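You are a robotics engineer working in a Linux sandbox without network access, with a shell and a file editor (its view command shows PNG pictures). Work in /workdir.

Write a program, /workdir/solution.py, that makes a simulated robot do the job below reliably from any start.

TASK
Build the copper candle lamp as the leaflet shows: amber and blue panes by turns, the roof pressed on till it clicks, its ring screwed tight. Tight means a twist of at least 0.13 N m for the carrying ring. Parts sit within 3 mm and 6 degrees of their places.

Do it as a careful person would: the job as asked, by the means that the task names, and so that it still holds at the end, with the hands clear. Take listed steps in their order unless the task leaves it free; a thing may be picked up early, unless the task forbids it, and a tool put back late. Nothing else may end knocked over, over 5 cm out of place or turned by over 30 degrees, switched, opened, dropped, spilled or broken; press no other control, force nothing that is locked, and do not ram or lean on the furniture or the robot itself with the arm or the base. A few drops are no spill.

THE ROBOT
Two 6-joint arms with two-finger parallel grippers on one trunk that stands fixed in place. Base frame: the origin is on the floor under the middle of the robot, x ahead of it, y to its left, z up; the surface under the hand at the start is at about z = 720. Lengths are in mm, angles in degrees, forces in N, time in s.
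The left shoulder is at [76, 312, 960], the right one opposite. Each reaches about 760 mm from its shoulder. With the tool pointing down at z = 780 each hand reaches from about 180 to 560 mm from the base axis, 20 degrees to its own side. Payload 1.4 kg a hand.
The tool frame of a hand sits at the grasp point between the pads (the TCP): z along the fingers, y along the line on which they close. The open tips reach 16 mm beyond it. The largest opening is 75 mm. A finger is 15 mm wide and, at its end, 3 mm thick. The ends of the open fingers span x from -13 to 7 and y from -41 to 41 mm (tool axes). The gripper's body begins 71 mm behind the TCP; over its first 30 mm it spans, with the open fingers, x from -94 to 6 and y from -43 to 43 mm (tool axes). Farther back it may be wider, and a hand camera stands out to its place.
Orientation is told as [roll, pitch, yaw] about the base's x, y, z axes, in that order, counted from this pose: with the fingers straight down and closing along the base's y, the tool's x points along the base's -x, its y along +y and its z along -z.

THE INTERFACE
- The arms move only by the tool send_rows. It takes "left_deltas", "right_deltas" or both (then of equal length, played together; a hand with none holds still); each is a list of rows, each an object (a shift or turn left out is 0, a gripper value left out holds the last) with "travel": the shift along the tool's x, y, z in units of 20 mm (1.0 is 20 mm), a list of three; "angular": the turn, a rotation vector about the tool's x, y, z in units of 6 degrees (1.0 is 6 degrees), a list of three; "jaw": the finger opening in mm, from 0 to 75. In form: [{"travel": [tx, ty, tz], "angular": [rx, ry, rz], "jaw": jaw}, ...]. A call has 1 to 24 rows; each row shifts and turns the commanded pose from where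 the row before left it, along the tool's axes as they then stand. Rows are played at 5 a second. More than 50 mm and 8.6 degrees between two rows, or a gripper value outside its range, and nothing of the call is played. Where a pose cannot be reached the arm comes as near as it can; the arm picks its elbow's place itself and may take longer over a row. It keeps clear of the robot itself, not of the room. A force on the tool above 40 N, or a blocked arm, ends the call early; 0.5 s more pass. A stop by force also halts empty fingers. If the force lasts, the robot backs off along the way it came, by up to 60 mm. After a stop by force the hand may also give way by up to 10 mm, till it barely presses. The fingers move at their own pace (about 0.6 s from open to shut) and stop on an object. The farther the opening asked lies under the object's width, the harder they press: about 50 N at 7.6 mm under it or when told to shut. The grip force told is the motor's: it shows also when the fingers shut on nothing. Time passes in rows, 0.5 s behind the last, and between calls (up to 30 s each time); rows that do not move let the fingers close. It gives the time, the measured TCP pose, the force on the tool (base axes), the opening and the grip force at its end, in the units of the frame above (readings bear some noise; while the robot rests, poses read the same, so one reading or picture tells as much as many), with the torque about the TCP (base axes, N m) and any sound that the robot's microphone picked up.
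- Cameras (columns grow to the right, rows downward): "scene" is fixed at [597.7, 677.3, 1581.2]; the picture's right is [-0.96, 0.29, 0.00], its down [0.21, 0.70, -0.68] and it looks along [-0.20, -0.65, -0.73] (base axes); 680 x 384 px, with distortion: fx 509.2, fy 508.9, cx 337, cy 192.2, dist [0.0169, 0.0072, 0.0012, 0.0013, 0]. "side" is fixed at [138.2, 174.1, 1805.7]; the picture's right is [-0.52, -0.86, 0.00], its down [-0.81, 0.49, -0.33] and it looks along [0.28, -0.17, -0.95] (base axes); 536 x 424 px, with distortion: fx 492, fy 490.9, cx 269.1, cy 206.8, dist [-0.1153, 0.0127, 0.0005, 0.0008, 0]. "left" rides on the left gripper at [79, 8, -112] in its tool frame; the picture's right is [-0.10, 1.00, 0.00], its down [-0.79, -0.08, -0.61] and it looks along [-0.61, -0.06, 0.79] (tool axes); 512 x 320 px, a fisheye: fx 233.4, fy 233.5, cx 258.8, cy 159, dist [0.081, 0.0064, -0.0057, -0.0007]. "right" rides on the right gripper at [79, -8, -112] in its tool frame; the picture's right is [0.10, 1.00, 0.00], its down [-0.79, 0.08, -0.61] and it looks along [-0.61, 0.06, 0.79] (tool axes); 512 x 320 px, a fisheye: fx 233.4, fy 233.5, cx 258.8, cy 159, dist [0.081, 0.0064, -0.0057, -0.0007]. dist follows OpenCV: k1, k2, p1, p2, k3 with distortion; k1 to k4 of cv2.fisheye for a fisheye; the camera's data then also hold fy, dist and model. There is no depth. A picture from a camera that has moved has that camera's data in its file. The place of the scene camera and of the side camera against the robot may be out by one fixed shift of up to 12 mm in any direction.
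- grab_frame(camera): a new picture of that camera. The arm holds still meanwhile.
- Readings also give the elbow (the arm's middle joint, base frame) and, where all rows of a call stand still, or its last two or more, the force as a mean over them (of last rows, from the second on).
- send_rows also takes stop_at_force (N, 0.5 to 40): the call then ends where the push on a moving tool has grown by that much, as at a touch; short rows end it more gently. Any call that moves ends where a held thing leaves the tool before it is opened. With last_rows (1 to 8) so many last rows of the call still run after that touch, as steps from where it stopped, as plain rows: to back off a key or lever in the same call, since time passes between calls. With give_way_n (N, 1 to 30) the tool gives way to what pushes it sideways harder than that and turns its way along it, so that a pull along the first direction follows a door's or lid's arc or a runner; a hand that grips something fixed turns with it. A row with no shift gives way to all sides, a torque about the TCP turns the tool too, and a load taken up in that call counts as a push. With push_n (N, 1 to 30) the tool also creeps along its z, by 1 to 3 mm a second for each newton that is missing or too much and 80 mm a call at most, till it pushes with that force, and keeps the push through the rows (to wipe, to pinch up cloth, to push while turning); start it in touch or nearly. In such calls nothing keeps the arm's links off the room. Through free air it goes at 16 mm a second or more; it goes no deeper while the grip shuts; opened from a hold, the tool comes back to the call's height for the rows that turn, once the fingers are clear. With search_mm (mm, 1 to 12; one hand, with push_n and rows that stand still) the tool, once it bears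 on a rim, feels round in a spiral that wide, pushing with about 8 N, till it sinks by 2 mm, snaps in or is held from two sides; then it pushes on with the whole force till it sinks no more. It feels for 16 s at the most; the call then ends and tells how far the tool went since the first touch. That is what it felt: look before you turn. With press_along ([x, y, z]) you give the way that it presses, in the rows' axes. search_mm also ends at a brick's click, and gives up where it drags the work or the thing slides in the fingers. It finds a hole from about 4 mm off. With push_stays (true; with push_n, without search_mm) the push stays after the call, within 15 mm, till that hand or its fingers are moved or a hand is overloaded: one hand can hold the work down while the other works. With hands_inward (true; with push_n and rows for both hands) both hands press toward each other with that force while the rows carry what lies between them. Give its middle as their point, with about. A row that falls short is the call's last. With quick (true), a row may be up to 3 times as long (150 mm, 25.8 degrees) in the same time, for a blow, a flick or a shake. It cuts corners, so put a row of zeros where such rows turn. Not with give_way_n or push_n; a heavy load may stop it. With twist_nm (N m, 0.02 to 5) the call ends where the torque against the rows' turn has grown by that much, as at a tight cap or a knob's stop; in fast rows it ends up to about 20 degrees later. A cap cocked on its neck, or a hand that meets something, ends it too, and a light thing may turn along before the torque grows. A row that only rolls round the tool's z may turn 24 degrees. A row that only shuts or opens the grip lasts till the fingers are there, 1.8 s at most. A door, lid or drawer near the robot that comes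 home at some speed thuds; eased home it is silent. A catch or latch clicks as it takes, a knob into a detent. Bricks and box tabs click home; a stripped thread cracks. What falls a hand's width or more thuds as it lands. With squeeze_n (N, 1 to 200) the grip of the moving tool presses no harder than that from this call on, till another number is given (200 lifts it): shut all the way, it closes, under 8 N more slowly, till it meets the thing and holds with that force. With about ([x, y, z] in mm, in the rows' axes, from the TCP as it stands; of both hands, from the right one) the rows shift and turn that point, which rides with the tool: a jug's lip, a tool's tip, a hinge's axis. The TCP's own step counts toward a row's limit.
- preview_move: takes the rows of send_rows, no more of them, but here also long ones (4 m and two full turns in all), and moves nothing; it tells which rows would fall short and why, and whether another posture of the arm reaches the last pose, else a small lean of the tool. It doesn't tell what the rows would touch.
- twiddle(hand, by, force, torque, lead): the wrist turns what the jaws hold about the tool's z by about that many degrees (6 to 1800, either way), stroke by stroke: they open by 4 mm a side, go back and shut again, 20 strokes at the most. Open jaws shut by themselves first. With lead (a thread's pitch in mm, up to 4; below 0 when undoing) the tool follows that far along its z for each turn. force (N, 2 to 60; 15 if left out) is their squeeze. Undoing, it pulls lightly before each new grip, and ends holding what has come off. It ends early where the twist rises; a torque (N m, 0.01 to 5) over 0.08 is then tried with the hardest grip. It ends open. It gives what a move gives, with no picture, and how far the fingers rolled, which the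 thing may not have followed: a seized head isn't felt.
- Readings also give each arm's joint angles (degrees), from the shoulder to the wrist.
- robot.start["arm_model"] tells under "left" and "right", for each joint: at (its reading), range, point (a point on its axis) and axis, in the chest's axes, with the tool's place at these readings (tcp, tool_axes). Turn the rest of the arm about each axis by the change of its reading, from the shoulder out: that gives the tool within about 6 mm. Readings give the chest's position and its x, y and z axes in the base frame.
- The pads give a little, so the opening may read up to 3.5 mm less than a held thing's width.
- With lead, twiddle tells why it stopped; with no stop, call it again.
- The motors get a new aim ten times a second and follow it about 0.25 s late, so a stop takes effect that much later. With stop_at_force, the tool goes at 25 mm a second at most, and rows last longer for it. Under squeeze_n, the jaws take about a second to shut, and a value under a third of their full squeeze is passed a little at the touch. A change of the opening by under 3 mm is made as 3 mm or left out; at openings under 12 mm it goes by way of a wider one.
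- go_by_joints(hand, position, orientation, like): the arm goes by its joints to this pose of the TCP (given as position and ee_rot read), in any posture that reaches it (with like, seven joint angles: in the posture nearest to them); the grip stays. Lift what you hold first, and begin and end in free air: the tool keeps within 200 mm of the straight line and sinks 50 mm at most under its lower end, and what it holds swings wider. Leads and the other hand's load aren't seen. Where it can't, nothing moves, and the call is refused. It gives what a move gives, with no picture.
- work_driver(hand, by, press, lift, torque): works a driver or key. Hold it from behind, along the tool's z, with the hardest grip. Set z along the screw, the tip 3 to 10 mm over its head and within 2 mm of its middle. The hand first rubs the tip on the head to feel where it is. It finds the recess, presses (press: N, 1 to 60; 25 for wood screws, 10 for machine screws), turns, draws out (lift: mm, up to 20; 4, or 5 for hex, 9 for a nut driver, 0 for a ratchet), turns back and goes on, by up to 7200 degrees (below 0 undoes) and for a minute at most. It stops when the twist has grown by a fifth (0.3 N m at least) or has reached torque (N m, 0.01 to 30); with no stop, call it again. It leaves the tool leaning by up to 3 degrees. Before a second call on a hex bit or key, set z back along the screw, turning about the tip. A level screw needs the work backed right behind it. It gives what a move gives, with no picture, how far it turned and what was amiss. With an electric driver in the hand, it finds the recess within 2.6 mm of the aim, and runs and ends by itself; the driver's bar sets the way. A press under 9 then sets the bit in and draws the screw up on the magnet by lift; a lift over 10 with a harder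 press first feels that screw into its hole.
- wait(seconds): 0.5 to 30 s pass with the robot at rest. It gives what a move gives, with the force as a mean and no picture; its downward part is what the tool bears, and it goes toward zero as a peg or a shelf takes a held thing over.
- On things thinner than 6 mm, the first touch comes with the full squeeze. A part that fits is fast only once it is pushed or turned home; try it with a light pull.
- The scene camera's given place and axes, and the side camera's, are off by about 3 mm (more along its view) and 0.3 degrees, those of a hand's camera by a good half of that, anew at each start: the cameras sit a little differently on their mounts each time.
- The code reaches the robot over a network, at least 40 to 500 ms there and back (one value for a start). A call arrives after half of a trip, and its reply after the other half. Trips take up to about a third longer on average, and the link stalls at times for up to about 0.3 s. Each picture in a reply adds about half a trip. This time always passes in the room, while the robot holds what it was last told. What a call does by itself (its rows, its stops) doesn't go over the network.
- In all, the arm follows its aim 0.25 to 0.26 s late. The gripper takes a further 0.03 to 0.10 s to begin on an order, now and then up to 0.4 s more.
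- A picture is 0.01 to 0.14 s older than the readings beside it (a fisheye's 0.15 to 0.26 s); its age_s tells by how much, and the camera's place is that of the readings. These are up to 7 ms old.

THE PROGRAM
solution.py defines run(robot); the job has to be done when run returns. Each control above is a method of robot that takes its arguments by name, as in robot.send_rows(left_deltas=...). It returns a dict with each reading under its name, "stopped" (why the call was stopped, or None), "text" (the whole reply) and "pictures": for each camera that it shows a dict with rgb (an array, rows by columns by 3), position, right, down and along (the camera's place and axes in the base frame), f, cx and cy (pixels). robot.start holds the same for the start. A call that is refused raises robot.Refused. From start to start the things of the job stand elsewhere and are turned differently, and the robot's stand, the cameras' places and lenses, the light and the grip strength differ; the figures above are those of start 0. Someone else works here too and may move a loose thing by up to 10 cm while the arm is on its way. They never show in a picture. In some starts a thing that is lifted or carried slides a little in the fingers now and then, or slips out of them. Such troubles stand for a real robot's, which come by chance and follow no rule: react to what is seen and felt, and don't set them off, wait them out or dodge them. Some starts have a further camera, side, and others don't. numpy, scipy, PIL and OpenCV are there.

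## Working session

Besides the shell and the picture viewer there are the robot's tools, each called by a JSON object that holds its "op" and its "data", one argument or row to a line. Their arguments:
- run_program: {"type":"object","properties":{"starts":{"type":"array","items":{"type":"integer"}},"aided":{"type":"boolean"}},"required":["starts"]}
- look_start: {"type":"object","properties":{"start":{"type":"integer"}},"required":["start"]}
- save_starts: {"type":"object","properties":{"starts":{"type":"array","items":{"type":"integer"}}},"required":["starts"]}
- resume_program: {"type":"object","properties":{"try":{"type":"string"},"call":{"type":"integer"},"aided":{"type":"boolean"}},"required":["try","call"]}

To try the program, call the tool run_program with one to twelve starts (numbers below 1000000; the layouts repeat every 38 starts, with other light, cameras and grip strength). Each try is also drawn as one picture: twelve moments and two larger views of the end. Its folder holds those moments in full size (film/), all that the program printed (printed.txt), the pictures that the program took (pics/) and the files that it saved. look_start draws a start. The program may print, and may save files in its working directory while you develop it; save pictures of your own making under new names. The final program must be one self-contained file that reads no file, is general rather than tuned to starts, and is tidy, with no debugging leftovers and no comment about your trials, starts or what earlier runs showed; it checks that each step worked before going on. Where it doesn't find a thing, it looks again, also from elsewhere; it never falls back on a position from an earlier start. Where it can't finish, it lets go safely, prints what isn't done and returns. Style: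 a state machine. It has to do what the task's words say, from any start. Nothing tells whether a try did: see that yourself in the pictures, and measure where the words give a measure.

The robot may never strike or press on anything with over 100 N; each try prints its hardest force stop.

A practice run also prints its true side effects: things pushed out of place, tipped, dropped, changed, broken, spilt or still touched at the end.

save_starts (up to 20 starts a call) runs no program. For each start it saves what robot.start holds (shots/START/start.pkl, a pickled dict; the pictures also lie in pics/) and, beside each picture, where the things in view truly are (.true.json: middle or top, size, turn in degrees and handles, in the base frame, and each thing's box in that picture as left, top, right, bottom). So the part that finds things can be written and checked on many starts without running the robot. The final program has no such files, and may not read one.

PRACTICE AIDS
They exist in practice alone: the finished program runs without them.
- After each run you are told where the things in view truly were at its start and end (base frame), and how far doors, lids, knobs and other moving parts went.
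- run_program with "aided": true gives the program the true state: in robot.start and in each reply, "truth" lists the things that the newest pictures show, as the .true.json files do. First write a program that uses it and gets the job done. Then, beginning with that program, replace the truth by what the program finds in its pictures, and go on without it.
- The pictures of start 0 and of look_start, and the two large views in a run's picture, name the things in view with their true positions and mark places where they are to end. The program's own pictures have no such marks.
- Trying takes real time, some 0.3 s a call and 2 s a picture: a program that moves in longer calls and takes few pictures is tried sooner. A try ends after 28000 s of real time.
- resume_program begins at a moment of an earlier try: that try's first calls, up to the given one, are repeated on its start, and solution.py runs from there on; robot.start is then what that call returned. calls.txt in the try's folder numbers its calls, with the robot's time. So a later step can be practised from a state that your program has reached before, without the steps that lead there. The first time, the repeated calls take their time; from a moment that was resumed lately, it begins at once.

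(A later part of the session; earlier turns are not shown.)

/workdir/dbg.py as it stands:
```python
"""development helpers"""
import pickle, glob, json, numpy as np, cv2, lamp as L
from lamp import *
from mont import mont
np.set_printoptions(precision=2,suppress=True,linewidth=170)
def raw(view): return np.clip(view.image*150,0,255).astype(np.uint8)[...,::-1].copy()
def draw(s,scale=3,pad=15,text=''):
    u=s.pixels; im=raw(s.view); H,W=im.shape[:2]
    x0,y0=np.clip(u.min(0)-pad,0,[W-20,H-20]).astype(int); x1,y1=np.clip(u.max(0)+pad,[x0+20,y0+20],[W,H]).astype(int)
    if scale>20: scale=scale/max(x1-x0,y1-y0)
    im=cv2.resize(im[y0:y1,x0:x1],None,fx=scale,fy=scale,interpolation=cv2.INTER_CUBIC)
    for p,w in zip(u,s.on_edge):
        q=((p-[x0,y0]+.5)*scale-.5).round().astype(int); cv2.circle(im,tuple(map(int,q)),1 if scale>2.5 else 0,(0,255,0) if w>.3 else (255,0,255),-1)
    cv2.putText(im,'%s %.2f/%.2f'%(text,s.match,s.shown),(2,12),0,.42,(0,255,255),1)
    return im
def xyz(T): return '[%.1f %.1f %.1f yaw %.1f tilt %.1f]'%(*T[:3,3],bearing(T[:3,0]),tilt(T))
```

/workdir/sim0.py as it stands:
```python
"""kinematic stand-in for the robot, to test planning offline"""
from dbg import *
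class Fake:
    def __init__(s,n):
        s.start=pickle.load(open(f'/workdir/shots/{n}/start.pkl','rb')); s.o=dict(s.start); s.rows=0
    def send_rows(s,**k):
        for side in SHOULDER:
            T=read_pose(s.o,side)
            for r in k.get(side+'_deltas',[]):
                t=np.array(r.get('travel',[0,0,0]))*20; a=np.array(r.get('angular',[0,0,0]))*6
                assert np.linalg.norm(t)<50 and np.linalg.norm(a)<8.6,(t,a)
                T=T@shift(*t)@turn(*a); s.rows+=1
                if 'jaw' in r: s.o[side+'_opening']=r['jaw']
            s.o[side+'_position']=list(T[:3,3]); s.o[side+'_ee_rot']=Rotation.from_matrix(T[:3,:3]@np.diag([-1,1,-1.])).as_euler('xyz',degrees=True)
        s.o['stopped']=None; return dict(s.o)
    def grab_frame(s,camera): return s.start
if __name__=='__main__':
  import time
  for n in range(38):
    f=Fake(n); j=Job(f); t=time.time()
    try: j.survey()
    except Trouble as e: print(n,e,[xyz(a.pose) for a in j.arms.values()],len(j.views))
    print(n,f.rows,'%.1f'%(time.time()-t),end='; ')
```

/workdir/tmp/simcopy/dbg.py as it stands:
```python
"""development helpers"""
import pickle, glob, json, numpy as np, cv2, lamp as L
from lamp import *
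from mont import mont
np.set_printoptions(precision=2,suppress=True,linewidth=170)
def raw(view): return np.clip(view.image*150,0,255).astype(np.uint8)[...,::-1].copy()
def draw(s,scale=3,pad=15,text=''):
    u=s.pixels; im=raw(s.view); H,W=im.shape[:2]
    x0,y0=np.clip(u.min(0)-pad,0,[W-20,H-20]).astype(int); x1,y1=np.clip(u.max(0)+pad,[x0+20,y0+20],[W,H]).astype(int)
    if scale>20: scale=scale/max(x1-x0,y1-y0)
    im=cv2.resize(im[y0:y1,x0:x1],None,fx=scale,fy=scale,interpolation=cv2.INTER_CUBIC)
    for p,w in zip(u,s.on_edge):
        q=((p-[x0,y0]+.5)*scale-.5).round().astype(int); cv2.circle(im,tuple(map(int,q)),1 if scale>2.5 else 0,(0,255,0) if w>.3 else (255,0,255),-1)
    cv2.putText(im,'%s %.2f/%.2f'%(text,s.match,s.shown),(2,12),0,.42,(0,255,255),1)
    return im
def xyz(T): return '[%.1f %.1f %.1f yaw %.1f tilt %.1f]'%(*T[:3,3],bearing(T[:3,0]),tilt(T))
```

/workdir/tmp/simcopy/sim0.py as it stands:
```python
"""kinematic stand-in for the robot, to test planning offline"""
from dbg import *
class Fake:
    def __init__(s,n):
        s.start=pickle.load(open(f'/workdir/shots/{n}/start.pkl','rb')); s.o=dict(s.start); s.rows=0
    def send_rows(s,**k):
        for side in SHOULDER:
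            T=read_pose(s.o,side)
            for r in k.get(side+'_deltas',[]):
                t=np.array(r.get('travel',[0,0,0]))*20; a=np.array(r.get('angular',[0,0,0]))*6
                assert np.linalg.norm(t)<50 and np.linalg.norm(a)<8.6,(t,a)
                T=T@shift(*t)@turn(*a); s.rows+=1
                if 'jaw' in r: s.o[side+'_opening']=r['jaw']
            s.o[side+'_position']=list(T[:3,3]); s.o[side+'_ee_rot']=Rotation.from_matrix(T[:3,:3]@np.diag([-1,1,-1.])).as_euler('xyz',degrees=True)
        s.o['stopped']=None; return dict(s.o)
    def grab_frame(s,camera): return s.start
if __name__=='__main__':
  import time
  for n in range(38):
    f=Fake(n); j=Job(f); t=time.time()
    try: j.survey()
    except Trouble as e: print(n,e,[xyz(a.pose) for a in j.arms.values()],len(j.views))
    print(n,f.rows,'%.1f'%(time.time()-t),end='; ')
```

```bash
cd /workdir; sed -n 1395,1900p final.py
```

```text
            sighting = slid((-5, 0, 3, 6), range(-14, 15, 7), 0.55)
        if sighting.match < 0.6:
            sighting = slid(range(-24, 25, 6), range(-42, 43, 7), 0.75)
        if sighting is not kept or spread is not UNMOVED:
            held.pose = sighting.pose
        return sighting


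# ---------------------------------------------------------------- planning

STANDOFF = shift(z=-55)
ALL_ROUND = range(0, 360, 15)
SLOTS = [turn(z=30 + 60 * k) @ shift(SLOT_APOTHEM, 0, PANE_SEAT) for k in range(6)]
MEETINGS = np.random.default_rng(0).uniform((300, -200, 830, 0, 0, -120), (480, 200, 1000, 110, 75, 120), (1500, 6))
FIRST_STROKE = 90
HANDY = 0.2
SHORTEST_SLIDE = 15


class Handling:
    """How a part is held and where it goes.

    grips are tool poses in the part's frame, seats its poses in the lamp's frame.
    lift takes it clear of where it stood; hover is the height over its seat at which it clears the posts,
    and entry the height at which it begins to go in.
    dip is how much farther the fingers feel their way before they shut.
    """

    def __init__(self, grips, width, squeeze, seats=(), lift=30, hover=30, entry=0.0, dip=0.0):
        self.grips, self.width, self.squeeze, self.seats = grips, width, squeeze, seats
        self.lift, self.hover, self.entry, self.dip = lift, hover, entry, dip
        self.gape = min(width + 20, 66)


def grips_at(point, yaws, leans):
    """Tool poses, in a part's own frame, that bring the pads to either side of a point."""
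    return [tool_pose(point, yaw, lean) @ shift(*-PAD) for yaw in yaws for lean in leans]


def grips_across(height, beside, asides, leans):
    """Grips from the side on a part's axis, for when it lies on the table."""
    return [shift(z=height) @ turn(z=aside) @ turn(x=-90) @ grip
            for aside in asides for grip in grips_at((0, 0, beside), (90, -90), leans)]


def grips_over_face(heights, leans):
    """Grips that bring the fingertips to a pane's two edges, just clear of either face."""
    return [shift(z=height) @ turn(z=face) @ turn(y=90) @ tool_pose((0, 0, 3 + abs(lean) / 8), yaw, lean) @ shift(*-TIP)
            for height, face, yaw, lean in itertools.product(heights, (0, 180), (0, 180), leans)]


def seats_at(height, step):
    return [shift(z=height) @ turn(z=yaw) for yaw in range(0, 360, step)]


POST_GRIPS = [turn(z=60 * k) @ grip for k in range(6) for grip in grips_at((POST_RADIUS, 0, 106), (0, 180), (0, 12, 24, 36))]
HANDLING = {
    FRAME: Handling(POST_GRIPS, 18, 60, lift=5),
    HOLDER: Handling(grips_at((0, 0, 41), ALL_ROUND, (-36, -20, 0, 18, 24, 30, 36, 46)), 30, 35, seats_at(HOLDER_SEAT, 5),
                     hover=122, entry=FLOOR_HEIGHT - HOLDER_SEAT),
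    CANDLE: Handling(grips_at((0, 0, 38), ALL_ROUND, (-36, -20, 0, 10, 18, 26, 34, 46)), 22, 30, seats_at(CANDLE_SEAT, 5),
                     hover=94, entry=HOLDER_SEAT + HOLDER_HEIGHT - CANDLE_SEAT),
    ROOF: Handling(grips_at((0, 0, 74), range(0, 360, 10), (0, 15, 25, 35, 45)), 28, 60, seats_at(ROOF_SEAT, 60),
                   entry=POST_TOP - ROOF_SEAT),
    ROOFED_FRAME: Handling(grips_at((0, 0, ROOF_SEAT + 75), range(0, 360, 10), (10, 17, 24)), 28, 60, lift=40),
    RING: Handling(grips_at((0, 0, EYE_CENTRE + 4), (0, 180), (10, 20, 30, 40)), 2 * EYE_WIRE, 40, seats_at(RING_SEAT, 10),
                   lift=42, entry=ROOF_SEAT + STUD_TOP - RING_SEAT),
    **{shape: Handling(grips_at((0, 0, PANE_HEIGHT - 8), (0, 180), (0, 8, 16, 24, 32)), PANE_WIDTH, 18,
                       lift=100, hover=114, entry=POST_TOP - PANE_SEAT) for shape in PANE.values()},
}
LYING = {
    HOLDER: Handling(grips_across(3, 0, (-16, 0, 16), range(-36, 37, 12)), 38, 35),
    CANDLE: Handling(grips_across(9, 3, (-16, 0, 16), range(-36, 37, 12)), 22, 30),
    RING: Handling(grips_across(1.5, 3, (-16, 0, 16), range(-48, 61, 12)), 22, 40),
    **{shape: Handling(grips_over_face((19, 34, 49, 64, 79), range(-30, 46, 15)), PANE_WIDTH, 18, lift=45, dip=9)
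       for shape in PANE.values()},
}
RING_BY_RIM = Handling(grips_at((0, 0, EYE_CENTRE), (90, 270), (10, 20, 30, 40)), 2 * (EYE_RADIUS + EYE_WIRE) - 1, 40, lift=46)

Plan = collections.namedtuple("Plan", "rating name arm grip seats meeting spot", defaults=(0,) + (None,) * 6)


def best_of(plans):
    return max([Plan(), *plans], key=lambda plan: plan.rating)


def handling_of(thing):
    return (LYING if thing.lying else HANDLING)[thing.shape]


def drop_height(shape, hand):
    """How high over its seat a part is let go: a pane as low as the fingertips stay above the posts."""
    return POST_TOP + 7 - apply(hand, TIP)[2] if shape in PANE.values() else 0


def comfort(arm, tools, free_space):
    """How well an arm passes through some poses, from 0 to 1; below zero if it can't."""
    joints = [arm.joints_for(tool) for tool in tools]
    margin = min(joint_margin(each) for each in joints) - 1
    if margin < 0:
        return margin
    room = np.min([free_space(each) for each in joints]) - 1
    if room < 0:
        return room
    untried = 1 - 0.8 * max(map(arm.shuns, tools))
    return untried * np.sqrt(min(margin, 25) / 25 * min(room, 12) / 12) * np.cos(np.radians(joints[0][5]) / 3)


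class Planner:
    """Chooses arms, grips and places."""

    def __init__(self, job):
        self.arms, self.room, self.things = list(job.arms.values()), job.room, job.room.things

    def rate_pick(self, arm, name):
        """A function that rates a grip on a thing where it stands."""
        thing = self.things[name]
        handling = handling_of(thing)
        free_space, when_shut = (arm.gauge(opening, ignore=(name,), alone=True) for opening in (handling.gape, handling.width - 4))

        def rate(grip):
            tool = thing.pose @ grip
            rating = comfort(arm, [tool, tool @ STANDOFF, shift(z=handling.lift) @ tool], free_space)
            return rating if rating > 0 and when_shut(arm.joints_for(tool)).min() > 0 else 0
        return rate

    def rate_place(self, arm, name):
        """A function that rates a grip and a seat for putting a part in."""
        frame, shape = self.things["frame"].pose, SHAPES[name]
        handling = HANDLING[shape]
        free_space, known = arm.gauge(handling.width + 8, ignore=(name,), alone=True), {}

        def rate(grip, seat):
            hand = seat @ grip
            key = tuple(np.round(hand, 2).ravel())
            if key not in known:
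                moves = [shift(z=z) for z in np.linspace(drop_height(shape, hand), handling.hover, 4)]
                if shape is RING:
                    moves += [turn(z=-share * FIRST_STROKE) for share in (0.5, 1)]
                between_posts = shape in (HOLDER, CANDLE) and abs(wrap(bearing(hand[:3, 1]), 60)) > 8
                known[key] = 0 if between_posts else max(comfort(arm, [frame @ move @ hand for move in moves], free_space), 0)
            return known[key]
        return rate

    def picks(self, name):
        """All the ways of picking a thing up."""
        grips = handling_of(self.things[name]).grips
        plans = [Plan(rating, name, arm, grip) for arm in self.arms
                 for grip, rating in zip(grips, map(self.rate_pick(arm, name), grips))]
        return [plan for plan in plans if plan.rating > 0]

    def fitting(self, name, seats):
        """The best way of taking a part to one of its seats."""
        rates = {arm: self.rate_place(arm, name) for arm in self.arms}

        def placing(arm, grip):
            return max(rates[arm](grip, seat) for seat in seats)

        if not self.things[name].lying:
            return best_of(plan._replace(rating=plan.rating * placing(plan.arm, plan.grip), seats=seats)
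                           for plan in self.picks(name))
        ends = (STANDING, PANE_FLIP) if name in RACK_SLOTS else (STANDING,)
        takes = {arm: [Plan(placing(arm, grip), name, arm, end @ grip) for grip in HANDLING[SHAPES[name]].grips for end in ends]
                 for arm in self.arms}
        plans = [plan._replace(rating=plan.rating * best_of(takes[plan.arm.other]).rating) for plan in self.picks(name)]
        for plan in sorted(plans, key=lambda plan: -plan.rating):
            meeting = self.meeting(plan, takes[plan.arm.other])
            if meeting:
                return plan._replace(seats=seats, meeting=meeting)
        return Plan()

    def meeting(self, pick, takes):
        """The giver's pose and the taker's grip for passing a part from hand to hand; None if there are none."""
        giver, taker = pick.arm, pick.arm.other
        gapes = LYING[SHAPES[pick.name]].gape, HANDLING[SHAPES[pick.name]].gape
        hand = hand_spheres(pick.grip, gapes[0])
        takes = [take for take in takes if take.rating > 0 and spheres_apart(hand, hand_spheres(take.grip, gapes[1])) > 4]
        inward, choices = -np.sign(SHOULDER[giver.side][1]), []
        for *at, yaw, lean, roll in MEETINGS if takes else ():
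            tool = tool_pose(at, inward * yaw, lean) @ turn(z=roll)
            margin = min(giver.margin(tool, tool @ STANDOFF), 25)
            for take in takes if margin > 8 else ():
                other = tool @ inverse(pick.grip) @ take.grip
                score = take.rating * min(margin, taker.margin(other, other @ STANDOFF) - 3) * (1300 - at[2])
                choices.append((score, tool, other, take.grip))
        distances = self.room.gauge()
        for score, tool, other, grip in sorted(choices, key=lambda choice: -choice[0]):
            both = giver.spheres(giver.joints_for(tool), gapes[0]), taker.spheres(taker.joints_for(other), gapes[1])
            if score > 0 and spheres_apart(*both) > 3 and all((distances(centres) - radii).min() > 35 for centres, radii in both):
                return tool, grip
        return None

    def pane(self, left):
        """The plan for the handiest pane of the colour that is due, rated by the hardest of all that are left."""
        filled = {round((bearing(self.things[name].place[:3, 3]) - 30) / 60) % 6: name for name in RACK_SLOTS if name not in left}
        orders = [list(zip(left, order)) for order in itertools.permutations(set(range(6)) - set(filled))
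                  if len({(k + ("blue" in name)) % 2 for k, name in [*zip(order, left), *filled.items()]}) == 1]
        plans = {(name, k): self.fitting(name, [SLOTS[k], SLOTS[k] @ turn(z=180)]) for name, k in set().union(*orders)}
        best = max(([plans[pair] for pair in order] for order in orders), key=lambda scheme: sorted(plan.rating for plan in scheme))
        due = best_of(plan for plan in best if SHAPES.get(plan.name) is SHAPES[left[0]])
        return due._replace(rating=min(plan.rating for plan in best))

    def part(self, left):
        """The plan for the first of the parts that are left."""
        if left[0] not in RACK_SLOTS:
            return self.fitting(left[0], HANDLING[SHAPES[left[0]]].seats)
        plan = self.pane([name for name in left if name in RACK_SLOTS])
        if self.can_slide(left) and plan.rating > 0:
            rating = min(plan.rating, self.outlook("roof"), self.outlook("ring"), 2 * HANDY)
            return plan._replace(rating=rating * 0.4 ** self.drawbacks())
        return plan

    @staticmethod
    def can_slide(left):
        """The frame is slid by a post, which the fingers can't get round once panes are in."""
        return set(RACK_SLOTS) <= set(left)

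    def outlook(self, name):
        """How well the handier arm could put a part in, wherever that part now stands."""
        handling = HANDLING[SHAPES[name]]
        return max(rate(grip, seat) for rate in (self.rate_place(arm, name) for arm in self.arms)
                   for grip in handling.grips for seat in handling.seats)

    def drawbacks(self):
        """Counts one if the lamp would stand too far off for either hand to turn its ring, and one if it would block that ring."""
        frame = self.things["frame"]
        far = max(np.linalg.norm((frame.centre - shoulder)[:2]) for shoulder in SHOULDER.values()) > 535
        frame.shape = ROOFED_FRAME
        blocked = best_of(self.picks("ring")).rating < HANDY
        frame.shape = FRAME
        return int(far) + int(blocked)

    def pressing(self):
        """The plan for pressing on the roof's knob: the wrist gives the least where the hand leans the least."""
        plan = best_of(pick._replace(rating=pick.rating * pick.grip[2, 2] ** 16) for pick in self.picks("frame"))
        if plan.arm is None:
            raise Trouble("no hand can press the roof on")
        return plan._replace(name="roof", seats=HANDLING[ROOF].seats)

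    def stroke(self, snug):
        """The arm, handling, grip and angle for the next turn of the ring; a snug one would slip in a grip on its rim."""
        ring, strokes = self.things["ring"].pose, []
        for arm, handling in itertools.product(self.arms, [HANDLING[RING]] + [RING_BY_RIM] * (not snug)):
            free_space = arm.gauge(handling.gape, ignore=("ring",), alone=True)
            for grip in handling.grips:
                rating, way = 1, gap(arm.pose, ring @ grip)[0]
                for angle in range(0, 181, 15):
                    tool = ring @ turn(z=-angle) @ grip
                    rating = min(rating, comfort(arm, [tool, shift(z=handling.lift) @ tool], free_space))
                    if rating > 0 and angle >= 30:
                        strokes.append((angle * rating / (200 + way), arm, handling, grip, angle))
        if not strokes:
            raise Trouble("no hand can turn the ring")
        return max(strokes, key=lambda stroke: stroke[0])[1:]

    # -- handier places

    def free_spots(self, shape, ignore=()):
        """Points of the table near the robot that have room for a shape, in mixed order but the cramped ones last."""
        spots = lattice(np.arange(max(self.room.front + 40, 280), 560, 20), np.arange(self.room.right + 110, 320, 20), (TABLE,))
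        spots = np.random.default_rng(0).permutation(spots)
        room = self.room.gauge(ignore=("table", *ignore))(spots + 10 * UP).min(0) - np.ptp(shape.hull, axis=0)[:2].max() / 2
        return spots[room > 15][np.argsort(-np.minimum(room[room > 15], 45), kind="stable")]

    def free_place(self, arm, like, further=()):
        """A pose over a free spot, as high and as tilted as another, to which an arm can bring its part; None if there is none."""
        shape, grip, free_space = arm.held.shape, inverse(arm.held.place), arm.gauge(arm.reading("opening") + 10)
        places = [shift(*spot[:2]) @ turn(z=yaw) @ shift(*-apply(like, shape.centre)[:2]) @ like
                  for spot in self.free_spots(shape) for yaw in (0, 45, -45)]
        return next((where for where in [*places, *further]
                     if comfort(arm, [where @ grip, shift(z=30) @ where @ grip], free_space) > 0.05), None)

    def moving(self, left):
        """A way of setting the next part down where it is handier."""
        if left[0] in RACK_SLOTS:
            return Plan()
        thing, picks = self.things[left[0]], self.picks(left[0])
        here, middle, best = thing.pose, thing.centre, Plan()
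        for spot, yaw in zip(self.free_spots(thing.shape, left[:1])[:25], itertools.cycle((0, 40, -40, 80, -80))):
            thing.pose = shift(*spot[:2]) @ turn(z=yaw) @ shift(*-middle[:2]) @ here
            rates = {arm: self.rate_pick(arm, left[0]) for arm in self.arms}
            plan = best_of(pick._replace(rating=pick.rating * rates[pick.arm](pick.grip), spot=thing.pose) for pick in picks)
            if plan.rating > best.rating:
                best = best_of([best, plan._replace(rating=plan.rating * self.part(left).rating)])
            if best.rating > HANDY:
                break
        thing.pose = here
        return best

    def frame_spots(self):
        """Free places that the frame can be slid to, the handiest first."""
        frame = self.things["frame"]
        here = frame.pose[:3, 3] * [1, 1, 0] + TABLE * UP
        others = {name: thing for name, thing in self.things.items() if frame not in (thing, thing.parent)}
        distances = solids_gauge([(thing.pose, thing.shape.solids) for thing in others.values()])
        spots = lattice(np.arange(max(self.room.front + 72, 290), 560, 8), np.arange(-200, 280, 8), (TABLE,))
        room = distances(np.linspace(here, spots, 15).reshape(-1, 3) + 10 * UP).reshape(15, -1)
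        free = (room[-1] > 92) & (room.min(0) > min(86, room[0, 0] - 1))
        far = {side: np.linalg.norm((spots - shoulder)[:, :2], axis=1) for side, shoulder in SHOULDER.items()}
        cost = np.maximum(far["left"] - 400, 0) + np.maximum(far["right"] - 510, 0) + 0.1 * np.linalg.norm(spots - here, axis=1)
        keep_off = 150 if frame.shape is FRAME else 200
        for name in others.keys() & {"holder", "candle", "ring"}:
            cost += np.maximum(keep_off - np.linalg.norm(spots - others[name].centre, axis=1), 0)
        yaw = bearing(frame.pose[:3, 0])
        places = [shift(*spot) @ turn(z=yaw + wrap(bearing(spot - SHOULDER["left"]) + 30 - yaw, 60))
                  for spot in spots[free][np.argsort(cost[free])][:60]]
        return [where for where in places if sum(gap(where, frame.pose)) > SHORTEST_SLIDE][:40:4]

    def sliding(self, left):
        """A way of sliding the frame to a handier place, rated by the plan for the next part from there.

        The roofed lamp is moved, by its knob, only if it stands in the way of taking the ring.
        """
        frame, taking = self.things["frame"], best_of(self.picks(left[0])).rating
        picks = self.picks("frame") if self.can_slide(left) or (left == ["ring"] and taking < HANDY / 2) else []
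        inside = [name for name, thing in self.things.items() if frame in (thing, thing.parent)]
        free_space = {arm: arm.gauge(HANDLING[frame.shape].gape, ignore=inside, alone=True) for arm in self.arms}
        here, best = frame.pose, Plan()
        for spot in self.frame_spots():
            way = [between(here, spot, share) for share in (0.3, 0.6, 1)] + [shift(z=30) @ spot]
            eases = (comfort(pick.arm, [each @ pick.grip for each in way], free_space[pick.arm]) for pick in picks)
            plan = best_of(pick._replace(rating=pick.rating * ease) for pick, ease in zip(picks, eases))
            if plan.rating > 0:
                frame.pose = spot
                rating = self.part(left).rating or 0.04 * bool(not taking and self.picks(left[0]))
                best = best_of([best, plan._replace(rating=rating, spot=spot)])
                frame.pose = here
                if best.rating > HANDY:
                    break
        return best


# ---------------------------------------------------------------- handling the parts

TIGHT = 0.25
CLICK = "snap"
HEIGHT_BIAS = 1.5
WIGGLE = [(0, 0), (0, 2), (-1, 3), (1, 4), (-1.5, 5), (1.5, 6), (0, 6)]


def untwisted(shape, where, like):
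    """For a round part, the same pose turned about its own axis to be nearest to another."""
    if shape not in (HOLDER, CANDLE):
        return where
    return where @ turn(z=bearing((inverse(where) @ like)[:3, 0]))


class Worker:
    """Carries the plans out, by sight and feel."""

    def __init__(self, job):
        self.scout, self.planner, self.things, self.sounds = job.scout, job.planner, job.room.things, job.sounds

    @property
    def frame(self):
        return self.things["frame"]

    # -- picking up and letting go

    def check_place(self, arm, name, again=False):
        """Sights a thing that the hand is making for; tells how far that moved its record."""
        thing, before = self.things[name], self.things[name].pose
        self.scout.sight(arm.look(), name, again=again)
        thing.pose = untwisted(thing.shape, thing.pose, before)
        return gap(before, thing.pose)[0]

    def close_in(self, arm, name, grip, tolerance):
        """Moves the hand, by sight, to a pose given in a thing's frame."""
        thing = self.things[name]
        arm.nudge(thing.pose @ grip @ inverse(arm.pose))
        for _ in range(3):
            if self.check_place(arm, name, again=True) > 12:
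                raise Lost(name)
            if np.linalg.norm((inverse(arm.pose) @ thing.pose @ grip)[:3, 3] * [0.7, 1, 0.6]) < tolerance:
                return
            arm.nudge(thing.pose @ grip @ inverse(arm.pose))

    def grasp(self, arm, name, grip):
        thing = self.things[name]
        handling = handling_of(thing)
        arm.other.park()
        arm.jaws(handling.gape)
        if thing.askew:
            self.scout.look_over(arm, name)
        arm.travel(thing.pose @ grip @ STANDOFF)
        self.check_place(arm, name, again=thing.askew)
        self.close_in(arm, name, grip @ shift(z=-22), 3)
        self.close_in(arm, name, grip, 1.8)
        if handling.dip:
            arm.glide(arm.aim @ shift(z=handling.dip), speed=20, rest=1)
        if not arm.close_on(handling):
            raise Lost(name)

    def pick(self, arm, name, grip):
        self.grasp(arm, name, grip)
        thing = self.things.pop(name)
        arm.hold(name, thing.pose)
        arm.glide(shift(z=handling_of(thing).lift) @ arm.aim, rest=1)
        self.scout.sight_held(arm.look(), arm, JUST_GRIPPED)

    def hand_over(self, giver, meeting, grip):
        taker, handling = giver.other, HANDLING[giver.held.shape]
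        taker.jaws(handling.gape)
        giver.travel(meeting)
        taker.travel(giver.held.pose @ grip @ STANDOFF)
        for back in (22, 0, 0):
            self.scout.sight_held(taker.look(), giver, FROM_OTHER_HAND)
            taker.nudge(giver.held.pose @ grip @ shift(z=-back) @ inverse(taker.pose))
        if not taker.close_on(handling):
            raise Trouble(f"the {taker.side} hand did not get hold of the {giver.held_name}")
        where = giver.held.pose
        taker.hold(giver.held_name, where if where[:3, 2] @ taker.pose[:3, 2] < 0 else where @ PANE_FLIP)
        giver.release(14)
        giver.glide(giver.aim @ STANDOFF, rest=1)
        self.scout.sight_held(giver.look(), taker, FROM_OTHER_HAND)

    def let_go(self, arm, place, parent=None):
        """Opens the fingers, draws the hand back and records the part at a place."""
        self.things[arm.held_name] = Thing(arm.held.shape, place, parent)
        arm.release()
        arm.glide(shift(z=30) @ arm.aim, rest=1)

    def set_down(self, arm, where):
        arm.travel(shift(z=30) @ where @ inverse(arm.held.place))
        arm.nudge(shift(z=-2) @ where @ inverse(arm.held.pose))
        self.let_go(arm, where)

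    def put_aside(self, arm):
        """Sets the held part down on a free spot of the table, the way it is nearest to resting, or a pane in the rack."""
        name, rack = arm.held_name, self.things["rack"]
        slots = [slot @ turn(z=yaw) for slot in self.scout.free_slots(name) for yaw in (0, 180)] if name in RACK_SLOTS else []
        where = self.planner.free_place(arm, settled(arm.held.shape, arm.held.pose), [rack.pose @ slot for slot in slots])
        if where is None:
            raise Trouble(f"there is no place for the {name}")
        self.set_down(arm, where)
        return name

    def inspect(self, arm):
        """Looks at the held part anew, with the bare table behind it; tells whether it may go on in this grip."""
        lowest = apply(arm.held.pose, arm.held.shape.hull)[:, 2].min()
        where = self.planner.free_place(arm, shift(z=TABLE + 60 - lowest) @ arm.held.pose)
        if where is None:
            return True
        arm.travel(where @ inverse(arm.held.place))
        return self.scout.sight_held(arm.look(), arm, JUST_GRIPPED).match > 0.5 and arm.held.shape is not CANDLE

    def slide_frame(self, arm, grip, spot):
        """Slides the frame by a post, or lifts the roofed lamp by its knob; the arm trails under the load and is aimed beyond."""
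        self.grasp(arm, "frame", grip)
        hand, held = (inverse(self.frame.pose) @ tool for tool in (arm.aim, arm.pose))
        lift = HANDLING[FRAME].lift if self.frame.shape is FRAME else 24
        way = [shift(z=lift) @ between(self.frame.pose, spot, share) @ hand for share in np.linspace(0, 1, 5)]
        stopped = arm.glide(*way, speed=50, spin=15, rest=1)
        short = np.clip((spot @ held - arm.pose)[:2, 3], -15, 15)
        way = [shift(*short, z) @ spot @ hand for z in (lift, lift / 2)] + [spot @ hand]
        stopped = stopped or arm.glide(*way, speed=25, rest=1)
        self.frame.pose = arm.aim @ inverse(hand)
        arm.release(20)
        arm.glide(shift(z=30) @ arm.aim, rest=1)
        if stopped:
            raise Lost("frame")
        self.scout.sight(arm.look(), "frame")

    def back_off(self, arm):
        """Lifts a hand, and what it holds, clear of the work."""
        arm.resume()
        height = 40
        if not arm.held:
            arm.release(12)
        elif np.linalg.norm((arm.held.centre - self.frame.centre)[:2]) < 100:
            lowest = apply(arm.held.pose, arm.held.shape.hull)[:, 2].min()
            height = max(TABLE + self.frame.shape.height + 25 - lowest, 10)
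        heights = [z for z in np.linspace(0, height, 9)[1:] if arm.margin(shift(z=z) @ arm.pose) > 0]
        if heights and not arm.parked:
            arm.glide(shift(z=heights[-1]) @ arm.aim, rest=1)

    # -- putting in

    def watch(self, arm, part=True, frame=True, again=True):
        """Sights the held part and the frame in one picture; the roof hides the frame from its own hand."""
        observed = arm.held.shape is ROOF
        view = (arm.other if observed else arm).look()
        if part and self.scout.sight_held(view, arm, FROM_OTHER_HAND if observed else UNMOVED).match < 0.2:
            raise Trouble(f"the {arm.held_name} does not show as it was held")
        if frame:
            self.scout.sight(view, "frame", again=again)
        if arm.held.shape is CANDLE:
            self.scout.sight_across(view, arm)
            self.scout.sight_cup(view)

    def offset(self, arm, place):
        return (inverse(self.frame.pose) @ arm.held.pose)[:3, 3] - place[:3, 3]

    def align(self, arm, place, tolerance, **watched):
        """Brings the held part to a place in the lamp, by sight; only the first move may go down."""
        for attempt in range(6):
            goal = untwisted(arm.held.shape, self.frame.pose @ place, arm.held.pose)
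            too_high = max(arm.held.pose[2, 3] - goal[2, 3], 0) if attempt else 0
            arm.nudge(shift(z=too_high) @ goal @ inverse(arm.held.pose))
            self.watch(arm, **watched)
            if np.linalg.norm(self.offset(arm, place)[:2]) < tolerance:
                return

    @staticmethod
    def post_observer(arm, target, leans):
        """Sets the other hand where its camera sees a point from the side."""
```

```bash
cd /workdir && (timeout 560 python sim1.py $(seq 0 2 37) > tmp/s1a.txt 2>&1 &  timeout 560 python sim1.py $(seq 1 2 37) > tmp/s1b.txt 2>&1; wait); cut -c1-200 tmp/s1a.txt tmp/s1b.txt | tail -60
```

```text
0  hrR0.49 ceR0.80 SLIDE:feR0.40 a3L0.40 a2L0.43 a1L0.43 b3L0.45 b2L0.45 b1L0.45 rfR1.00 !pressL10 MOVE:rgR0.20 rgR0.65* !The lamp is built. strokes 12 rows 1860 35s
2  hrL0.49 ceL0.80 SLIDE:feR0.40 a1L0.40 a3L0.47 a2L0.47 b2L0.49 b1L0.49 b3L0.49 rfR0.98 !pressL10 rgR0.46* !The lamp is built. strokes 12 rows 1867 22s
4  hrL0.49 ceL0.80 SLIDE:feR0.40 a2L0.40 a1L0.45 a3L0.45 b3L0.47 b1L0.47 b2L0.47 rfR1.00 !pressL10 MOVE:rgR0.22 rgR0.62* !The lamp is built. strokes 12 rows 1897 27s
6  hrL0.49 ceL0.73 a3L0.40 a1L0.44 a2L0.44 b2L0.45 b1L0.45 b3L0.45 rfR1.00 !pressL10 MOVE:rgR0.21 rgR0.67* !The lamp is built. strokes 12 rows 1811 23s
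8  hrL0.33 ceL0.69 SLIDE:feR0.40 a2L0.40 a3L0.41 a1L0.41 b1L0.41 b2L0.41 b3L0.41 rfR1.00 !pressL10 rgR0.40* !The lamp is built. strokes 12 rows 1831 20s
10  hrR0.49 ceR0.79 a2L0.37 a3L0.37 a1L0.37 b3L0.38 b1L0.38 b2L0.38 rfR0.99 !pressR10 rgR0.63* !The lamp is built. strokes 12 rows 1779 19s
12  hrL0.37 MOVE:ceL0.24 ceL0.78 a2L0.40 a3L0.41 a1L0.41 b1L0.41 b2L0.41 b3L0.41 rfR1.00 !pressL10 MOVE:rgR0.18 rgR0.59* !The lamp is built. strokes 12 rows 1916 48s
14  MOVE:hrR0.43 hrR0.49 ceL0.79 SLIDE:feL0.40 a1L0.40 a3L0.47 a2L0.47 b3L0.48 b2L0.48 b1L0.48 rfR0.99 !pressL10 rgR0.66* !The lamp is built. strokes 12 rows 1914 26s
16  hrR0.49 ceR0.80 a2L0.34 a1L0.34 a3L0.34 b3L0.36 b1L0.36 b2L0.36 rfR1.00 !pressL10 rgR0.15* !The lamp is built. strokes 12 rows 1851 22s
18  hrL0.49 ceL0.71 SLIDE:feR0.40 a1L0.40 a3L0.48 a2L0.48 b3L0.48 b2L0.48 b1L0.48 rfR0.99 !pressL10 rgR0.51* !The lamp is built. strokes 12 rows 1838 21s
20  hrL0.40 ceL0.61 SLIDE:feR0.40 a2L0.40 a3L0.48 a1L0.48 b3L0.48 b2L0.48 b1L0.48 rfR1.00 !pressL10 MOVE:rgR0.11 rgR0.67* !The lamp is built. strokes 12 rows 1953 35s
22  hrR0.49 ceR0.79 SLIDE:feL0.40 a1L0.40 a3L0.48 a2L0.48 b3L0.48 b2L0.48 b1L0.48 rfR1.00 !pressL10 rgR0.66* !The lamp is built. strokes 12 rows 1824 21s
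24  hrR0.49 ceL0.80 SLIDE:feR0.40 a2L0.40 a1L0.45 a3L0.45 b1L0.45 b2L0.45 b3L0.45 rfR1.00 !pressL10 rgR0.65* !Setback: the left arm can't reach along its line !The lamp is built. strokes 13 rows 1970 
26  hrL0.49 ceL0.76 SLIDE:feR0.40 a3L0.40 a2L0.48 a1L0.48 b1L0.48 b3L0.48 b2L0.48 rfR1.00 !pressL10 rgR0.63* !The lamp is built. strokes 12 rows 1851 21s
28  hrR0.48 ceL0.80 a3L0.29 a1L0.29 a2L0.29 b2L0.29 b3L0.29 b1L0.29 rfR0.72 !pressR17 rgR0.44* !The lamp is built. strokes 12 rows 1790 17s
30  hrL0.30 ceL0.67 SLIDE:feL0.40 a2L0.40 a1L0.47 a3L0.47 b3L0.48 b2L0.48 b1L0.48 rfR0.95 !pressL10 rgR0.67* !The lamp is built. strokes 12 rows 1810 21s
32  hrR0.49 ceR0.80 SLIDE:feR0.30 a2L0.30 a3L0.30 a1L0.30 b3L0.33 b2L0.33 b1L0.33 rfR0.98 !pressL17 rgL0.25* !The lamp is built. strokes 12 rows 1769 29s
34  SLIDE:feL0.39 hrR0.39 ceL0.80 a3L0.12 a2L0.30 a1L0.30 b2L0.30 b1L0.30 b3L0.30 rfR0.93 !pressL17 rgR0.46* !The lamp is built. strokes 12 rows 1811 27s
36  hrL0.49 ceR0.80 SLIDE:feL0.40 a2L0.40 a1L0.48 a3L0.48 b3L0.48 b2L0.48 b1L0.48 rfR1.00 !pressL10 rgR0.67* !The lamp is built. strokes 12 rows 1884 24s
1  hrR0.49 ceL0.80 SLIDE:feR0.40 a3L0.40 a2L0.41 a1L0.41 b3L0.41 b2L0.41 b1L0.41 rfR1.00 !pressL10 rgR0.64* !The lamp is built. strokes 12 rows 1882 21s
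3  hrR0.48 ceR0.80 SLIDE:feR0.40 a3L0.40 a2L0.48 a1L0.48 b2L0.48 b3L0.48 b1L0.48 rfR0.99 !pressL10 rgR0.63* !The lamp is built. strokes 12 rows 1800 23s
5  hrR0.49 ceR0.80 SLIDE:feR0.40 a2L0.40 a1L0.46 a3L0.46 b3L0.47 b2L0.47 b1L0.47 rfR0.99 !pressL10 rgR0.66* !The lamp is built. strokes 12 rows 1876 25s
7  SLIDE:feR0.30 hrR0.30 ceR0.76 SLIDE:feR0.40 a3L0.40 a2L0.41 a1L0.41 b2L0.41 b1L0.41 b3L0.41 rfR1.00 !pressL10 rgR0.53* !The lamp is built. strokes 12 rows 1842 22s
9  hrR0.44 ceL0.80 SLIDE:feR0.40 a1L0.40 a2L0.47 a3L0.47 b2L0.48 b1L0.48 b3L0.48 rfR0.95 !pressL10 rgR0.09* !The lamp is built. strokes 12 rows 1908 43s
11  hrR0.46 ceR0.76 SLIDE:feR0.35 a2L0.35 a1L0.35 a3L0.35 b3L0.35 b2L0.35 b1L0.35 rfR1.00 !pressR17 rgR0.54* !The lamp is built. strokes 12 rows 1838 20s
13  hrR0.42 ceL0.80 a3L0.37 a1L0.37 a2L0.37 b2L0.37 b1L0.37 b3L0.37 rfR1.00 !pressR10 rgR0.67* !The lamp is built. strokes 12 rows 1827 21s
15  hrL0.49 ceL0.76 SLIDE:feR0.40 a2L0.40 a3L0.41 a1L0.41 b3L0.41 b2L0.41 b1L0.41 rfR1.00 !pressL10 rgR0.54* !The lamp is built. strokes 12 rows 1845 21s
17  MOVE:hrR0.45 hrL0.45 ceL0.76 SLIDE:feR0.40 a2L0.40 a1L0.41 a3L0.41 b3L0.41 b2L0.41 b1L0.41 rfR1.00 !pressL10 rgR0.66* !The lamp is built. strokes 12 rows 1965 22s
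19  SLIDE:feL0.49 hrL0.49 ceL0.80 a2L0.34 a1L0.34 a3L0.34 b2L0.34 b3L0.34 b1L0.34 rfR1.00 !pressL10 rgR0.67* !The lamp is built. strokes 12 rows 1874 18s
21  hrR0.45 ceR0.76 SLIDE:feR0.40 a2L0.40 a1L0.46 a3L0.46 b1L0.46 b2L0.46 b3L0.46 rfR1.00 !pressL10 rgR0.60* !The lamp is built. strokes 12 rows 1832 20s
23  hrR0.49 ceL0.76 SLIDE:feL0.40 a2L0.40 a3L0.48 a1L0.48 b3L0.49 b2L0.49 b1L0.49 rfR0.99 !pressL10 rgR0.66* !The lamp is built. strokes 12 rows 1859 23s
25  MOVE:hrR0.48 hrL0.49 ceL0.77 SLIDE:feL0.40 a3L0.40 a2L0.47 a1L0.47 b2L0.47 b3L0.47 b1L0.47 rfR0.99 !pressL10 rgR0.63* !The lamp is built. strokes 12 rows 1943 27s
27  hrL0.37 ceL0.80 SLIDE:feR0.40 a1L0.40 a3L0.48 a2L0.48 b3L0.49 b2L0.49 b1L0.49 rfR0.91 !pressL10 rgR0.56* !The lamp is built. strokes 12 rows 1853 22s
29  hrR0.49 ceL0.76 SLIDE:feL0.40 a2L0.40 a3L0.43 a1L0.43 b2L0.43 b3L0.43 b1L0.43 rfR0.99 !pressL10 rgR0.60* !The lamp is built. strokes 12 rows 1811 22s
31  hrR0.49 ceR0.28 SLIDE:feR0.36 a2L0.36 a1L0.36 a3L0.36 b3L0.37 b2L0.37 b1L0.37 rfR1.00 !pressL17 rgR0.79 !The lamp is built. strokes 12 rows 1747 17s
33  hrR0.49 ceR0.76 SLIDE:feR0.40 a1L0.40 a3L0.48 a2L0.48 b3L0.49 b2L0.49 b1L0.49 rfR1.00 !pressL10 rgR0.61* !The lamp is built. strokes 12 rows 1829 21s
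35  hrL0.49 ceR0.80 SLIDE:feL0.40 a2L0.40 a1L0.47 a3L0.47 b3L0.48 b2L0.48 b1L0.48 rfR1.00 !pressL10 rgR0.62* !The lamp is built. strokes 12 rows 1915 22s
37  hrL0.49 ceL0.67 SLIDE:feL0.40 a2L0.40 a3L0.48 a1L0.48 b3L0.49 b2L0.49 b1L0.49 rfR1.00 !pressL10 rgR0.60* !The lamp is built. strokes 12 rows 1802 21s
```

```bash
cd /workdir && cmp final.py solution.py
```

```text
(no output)
```

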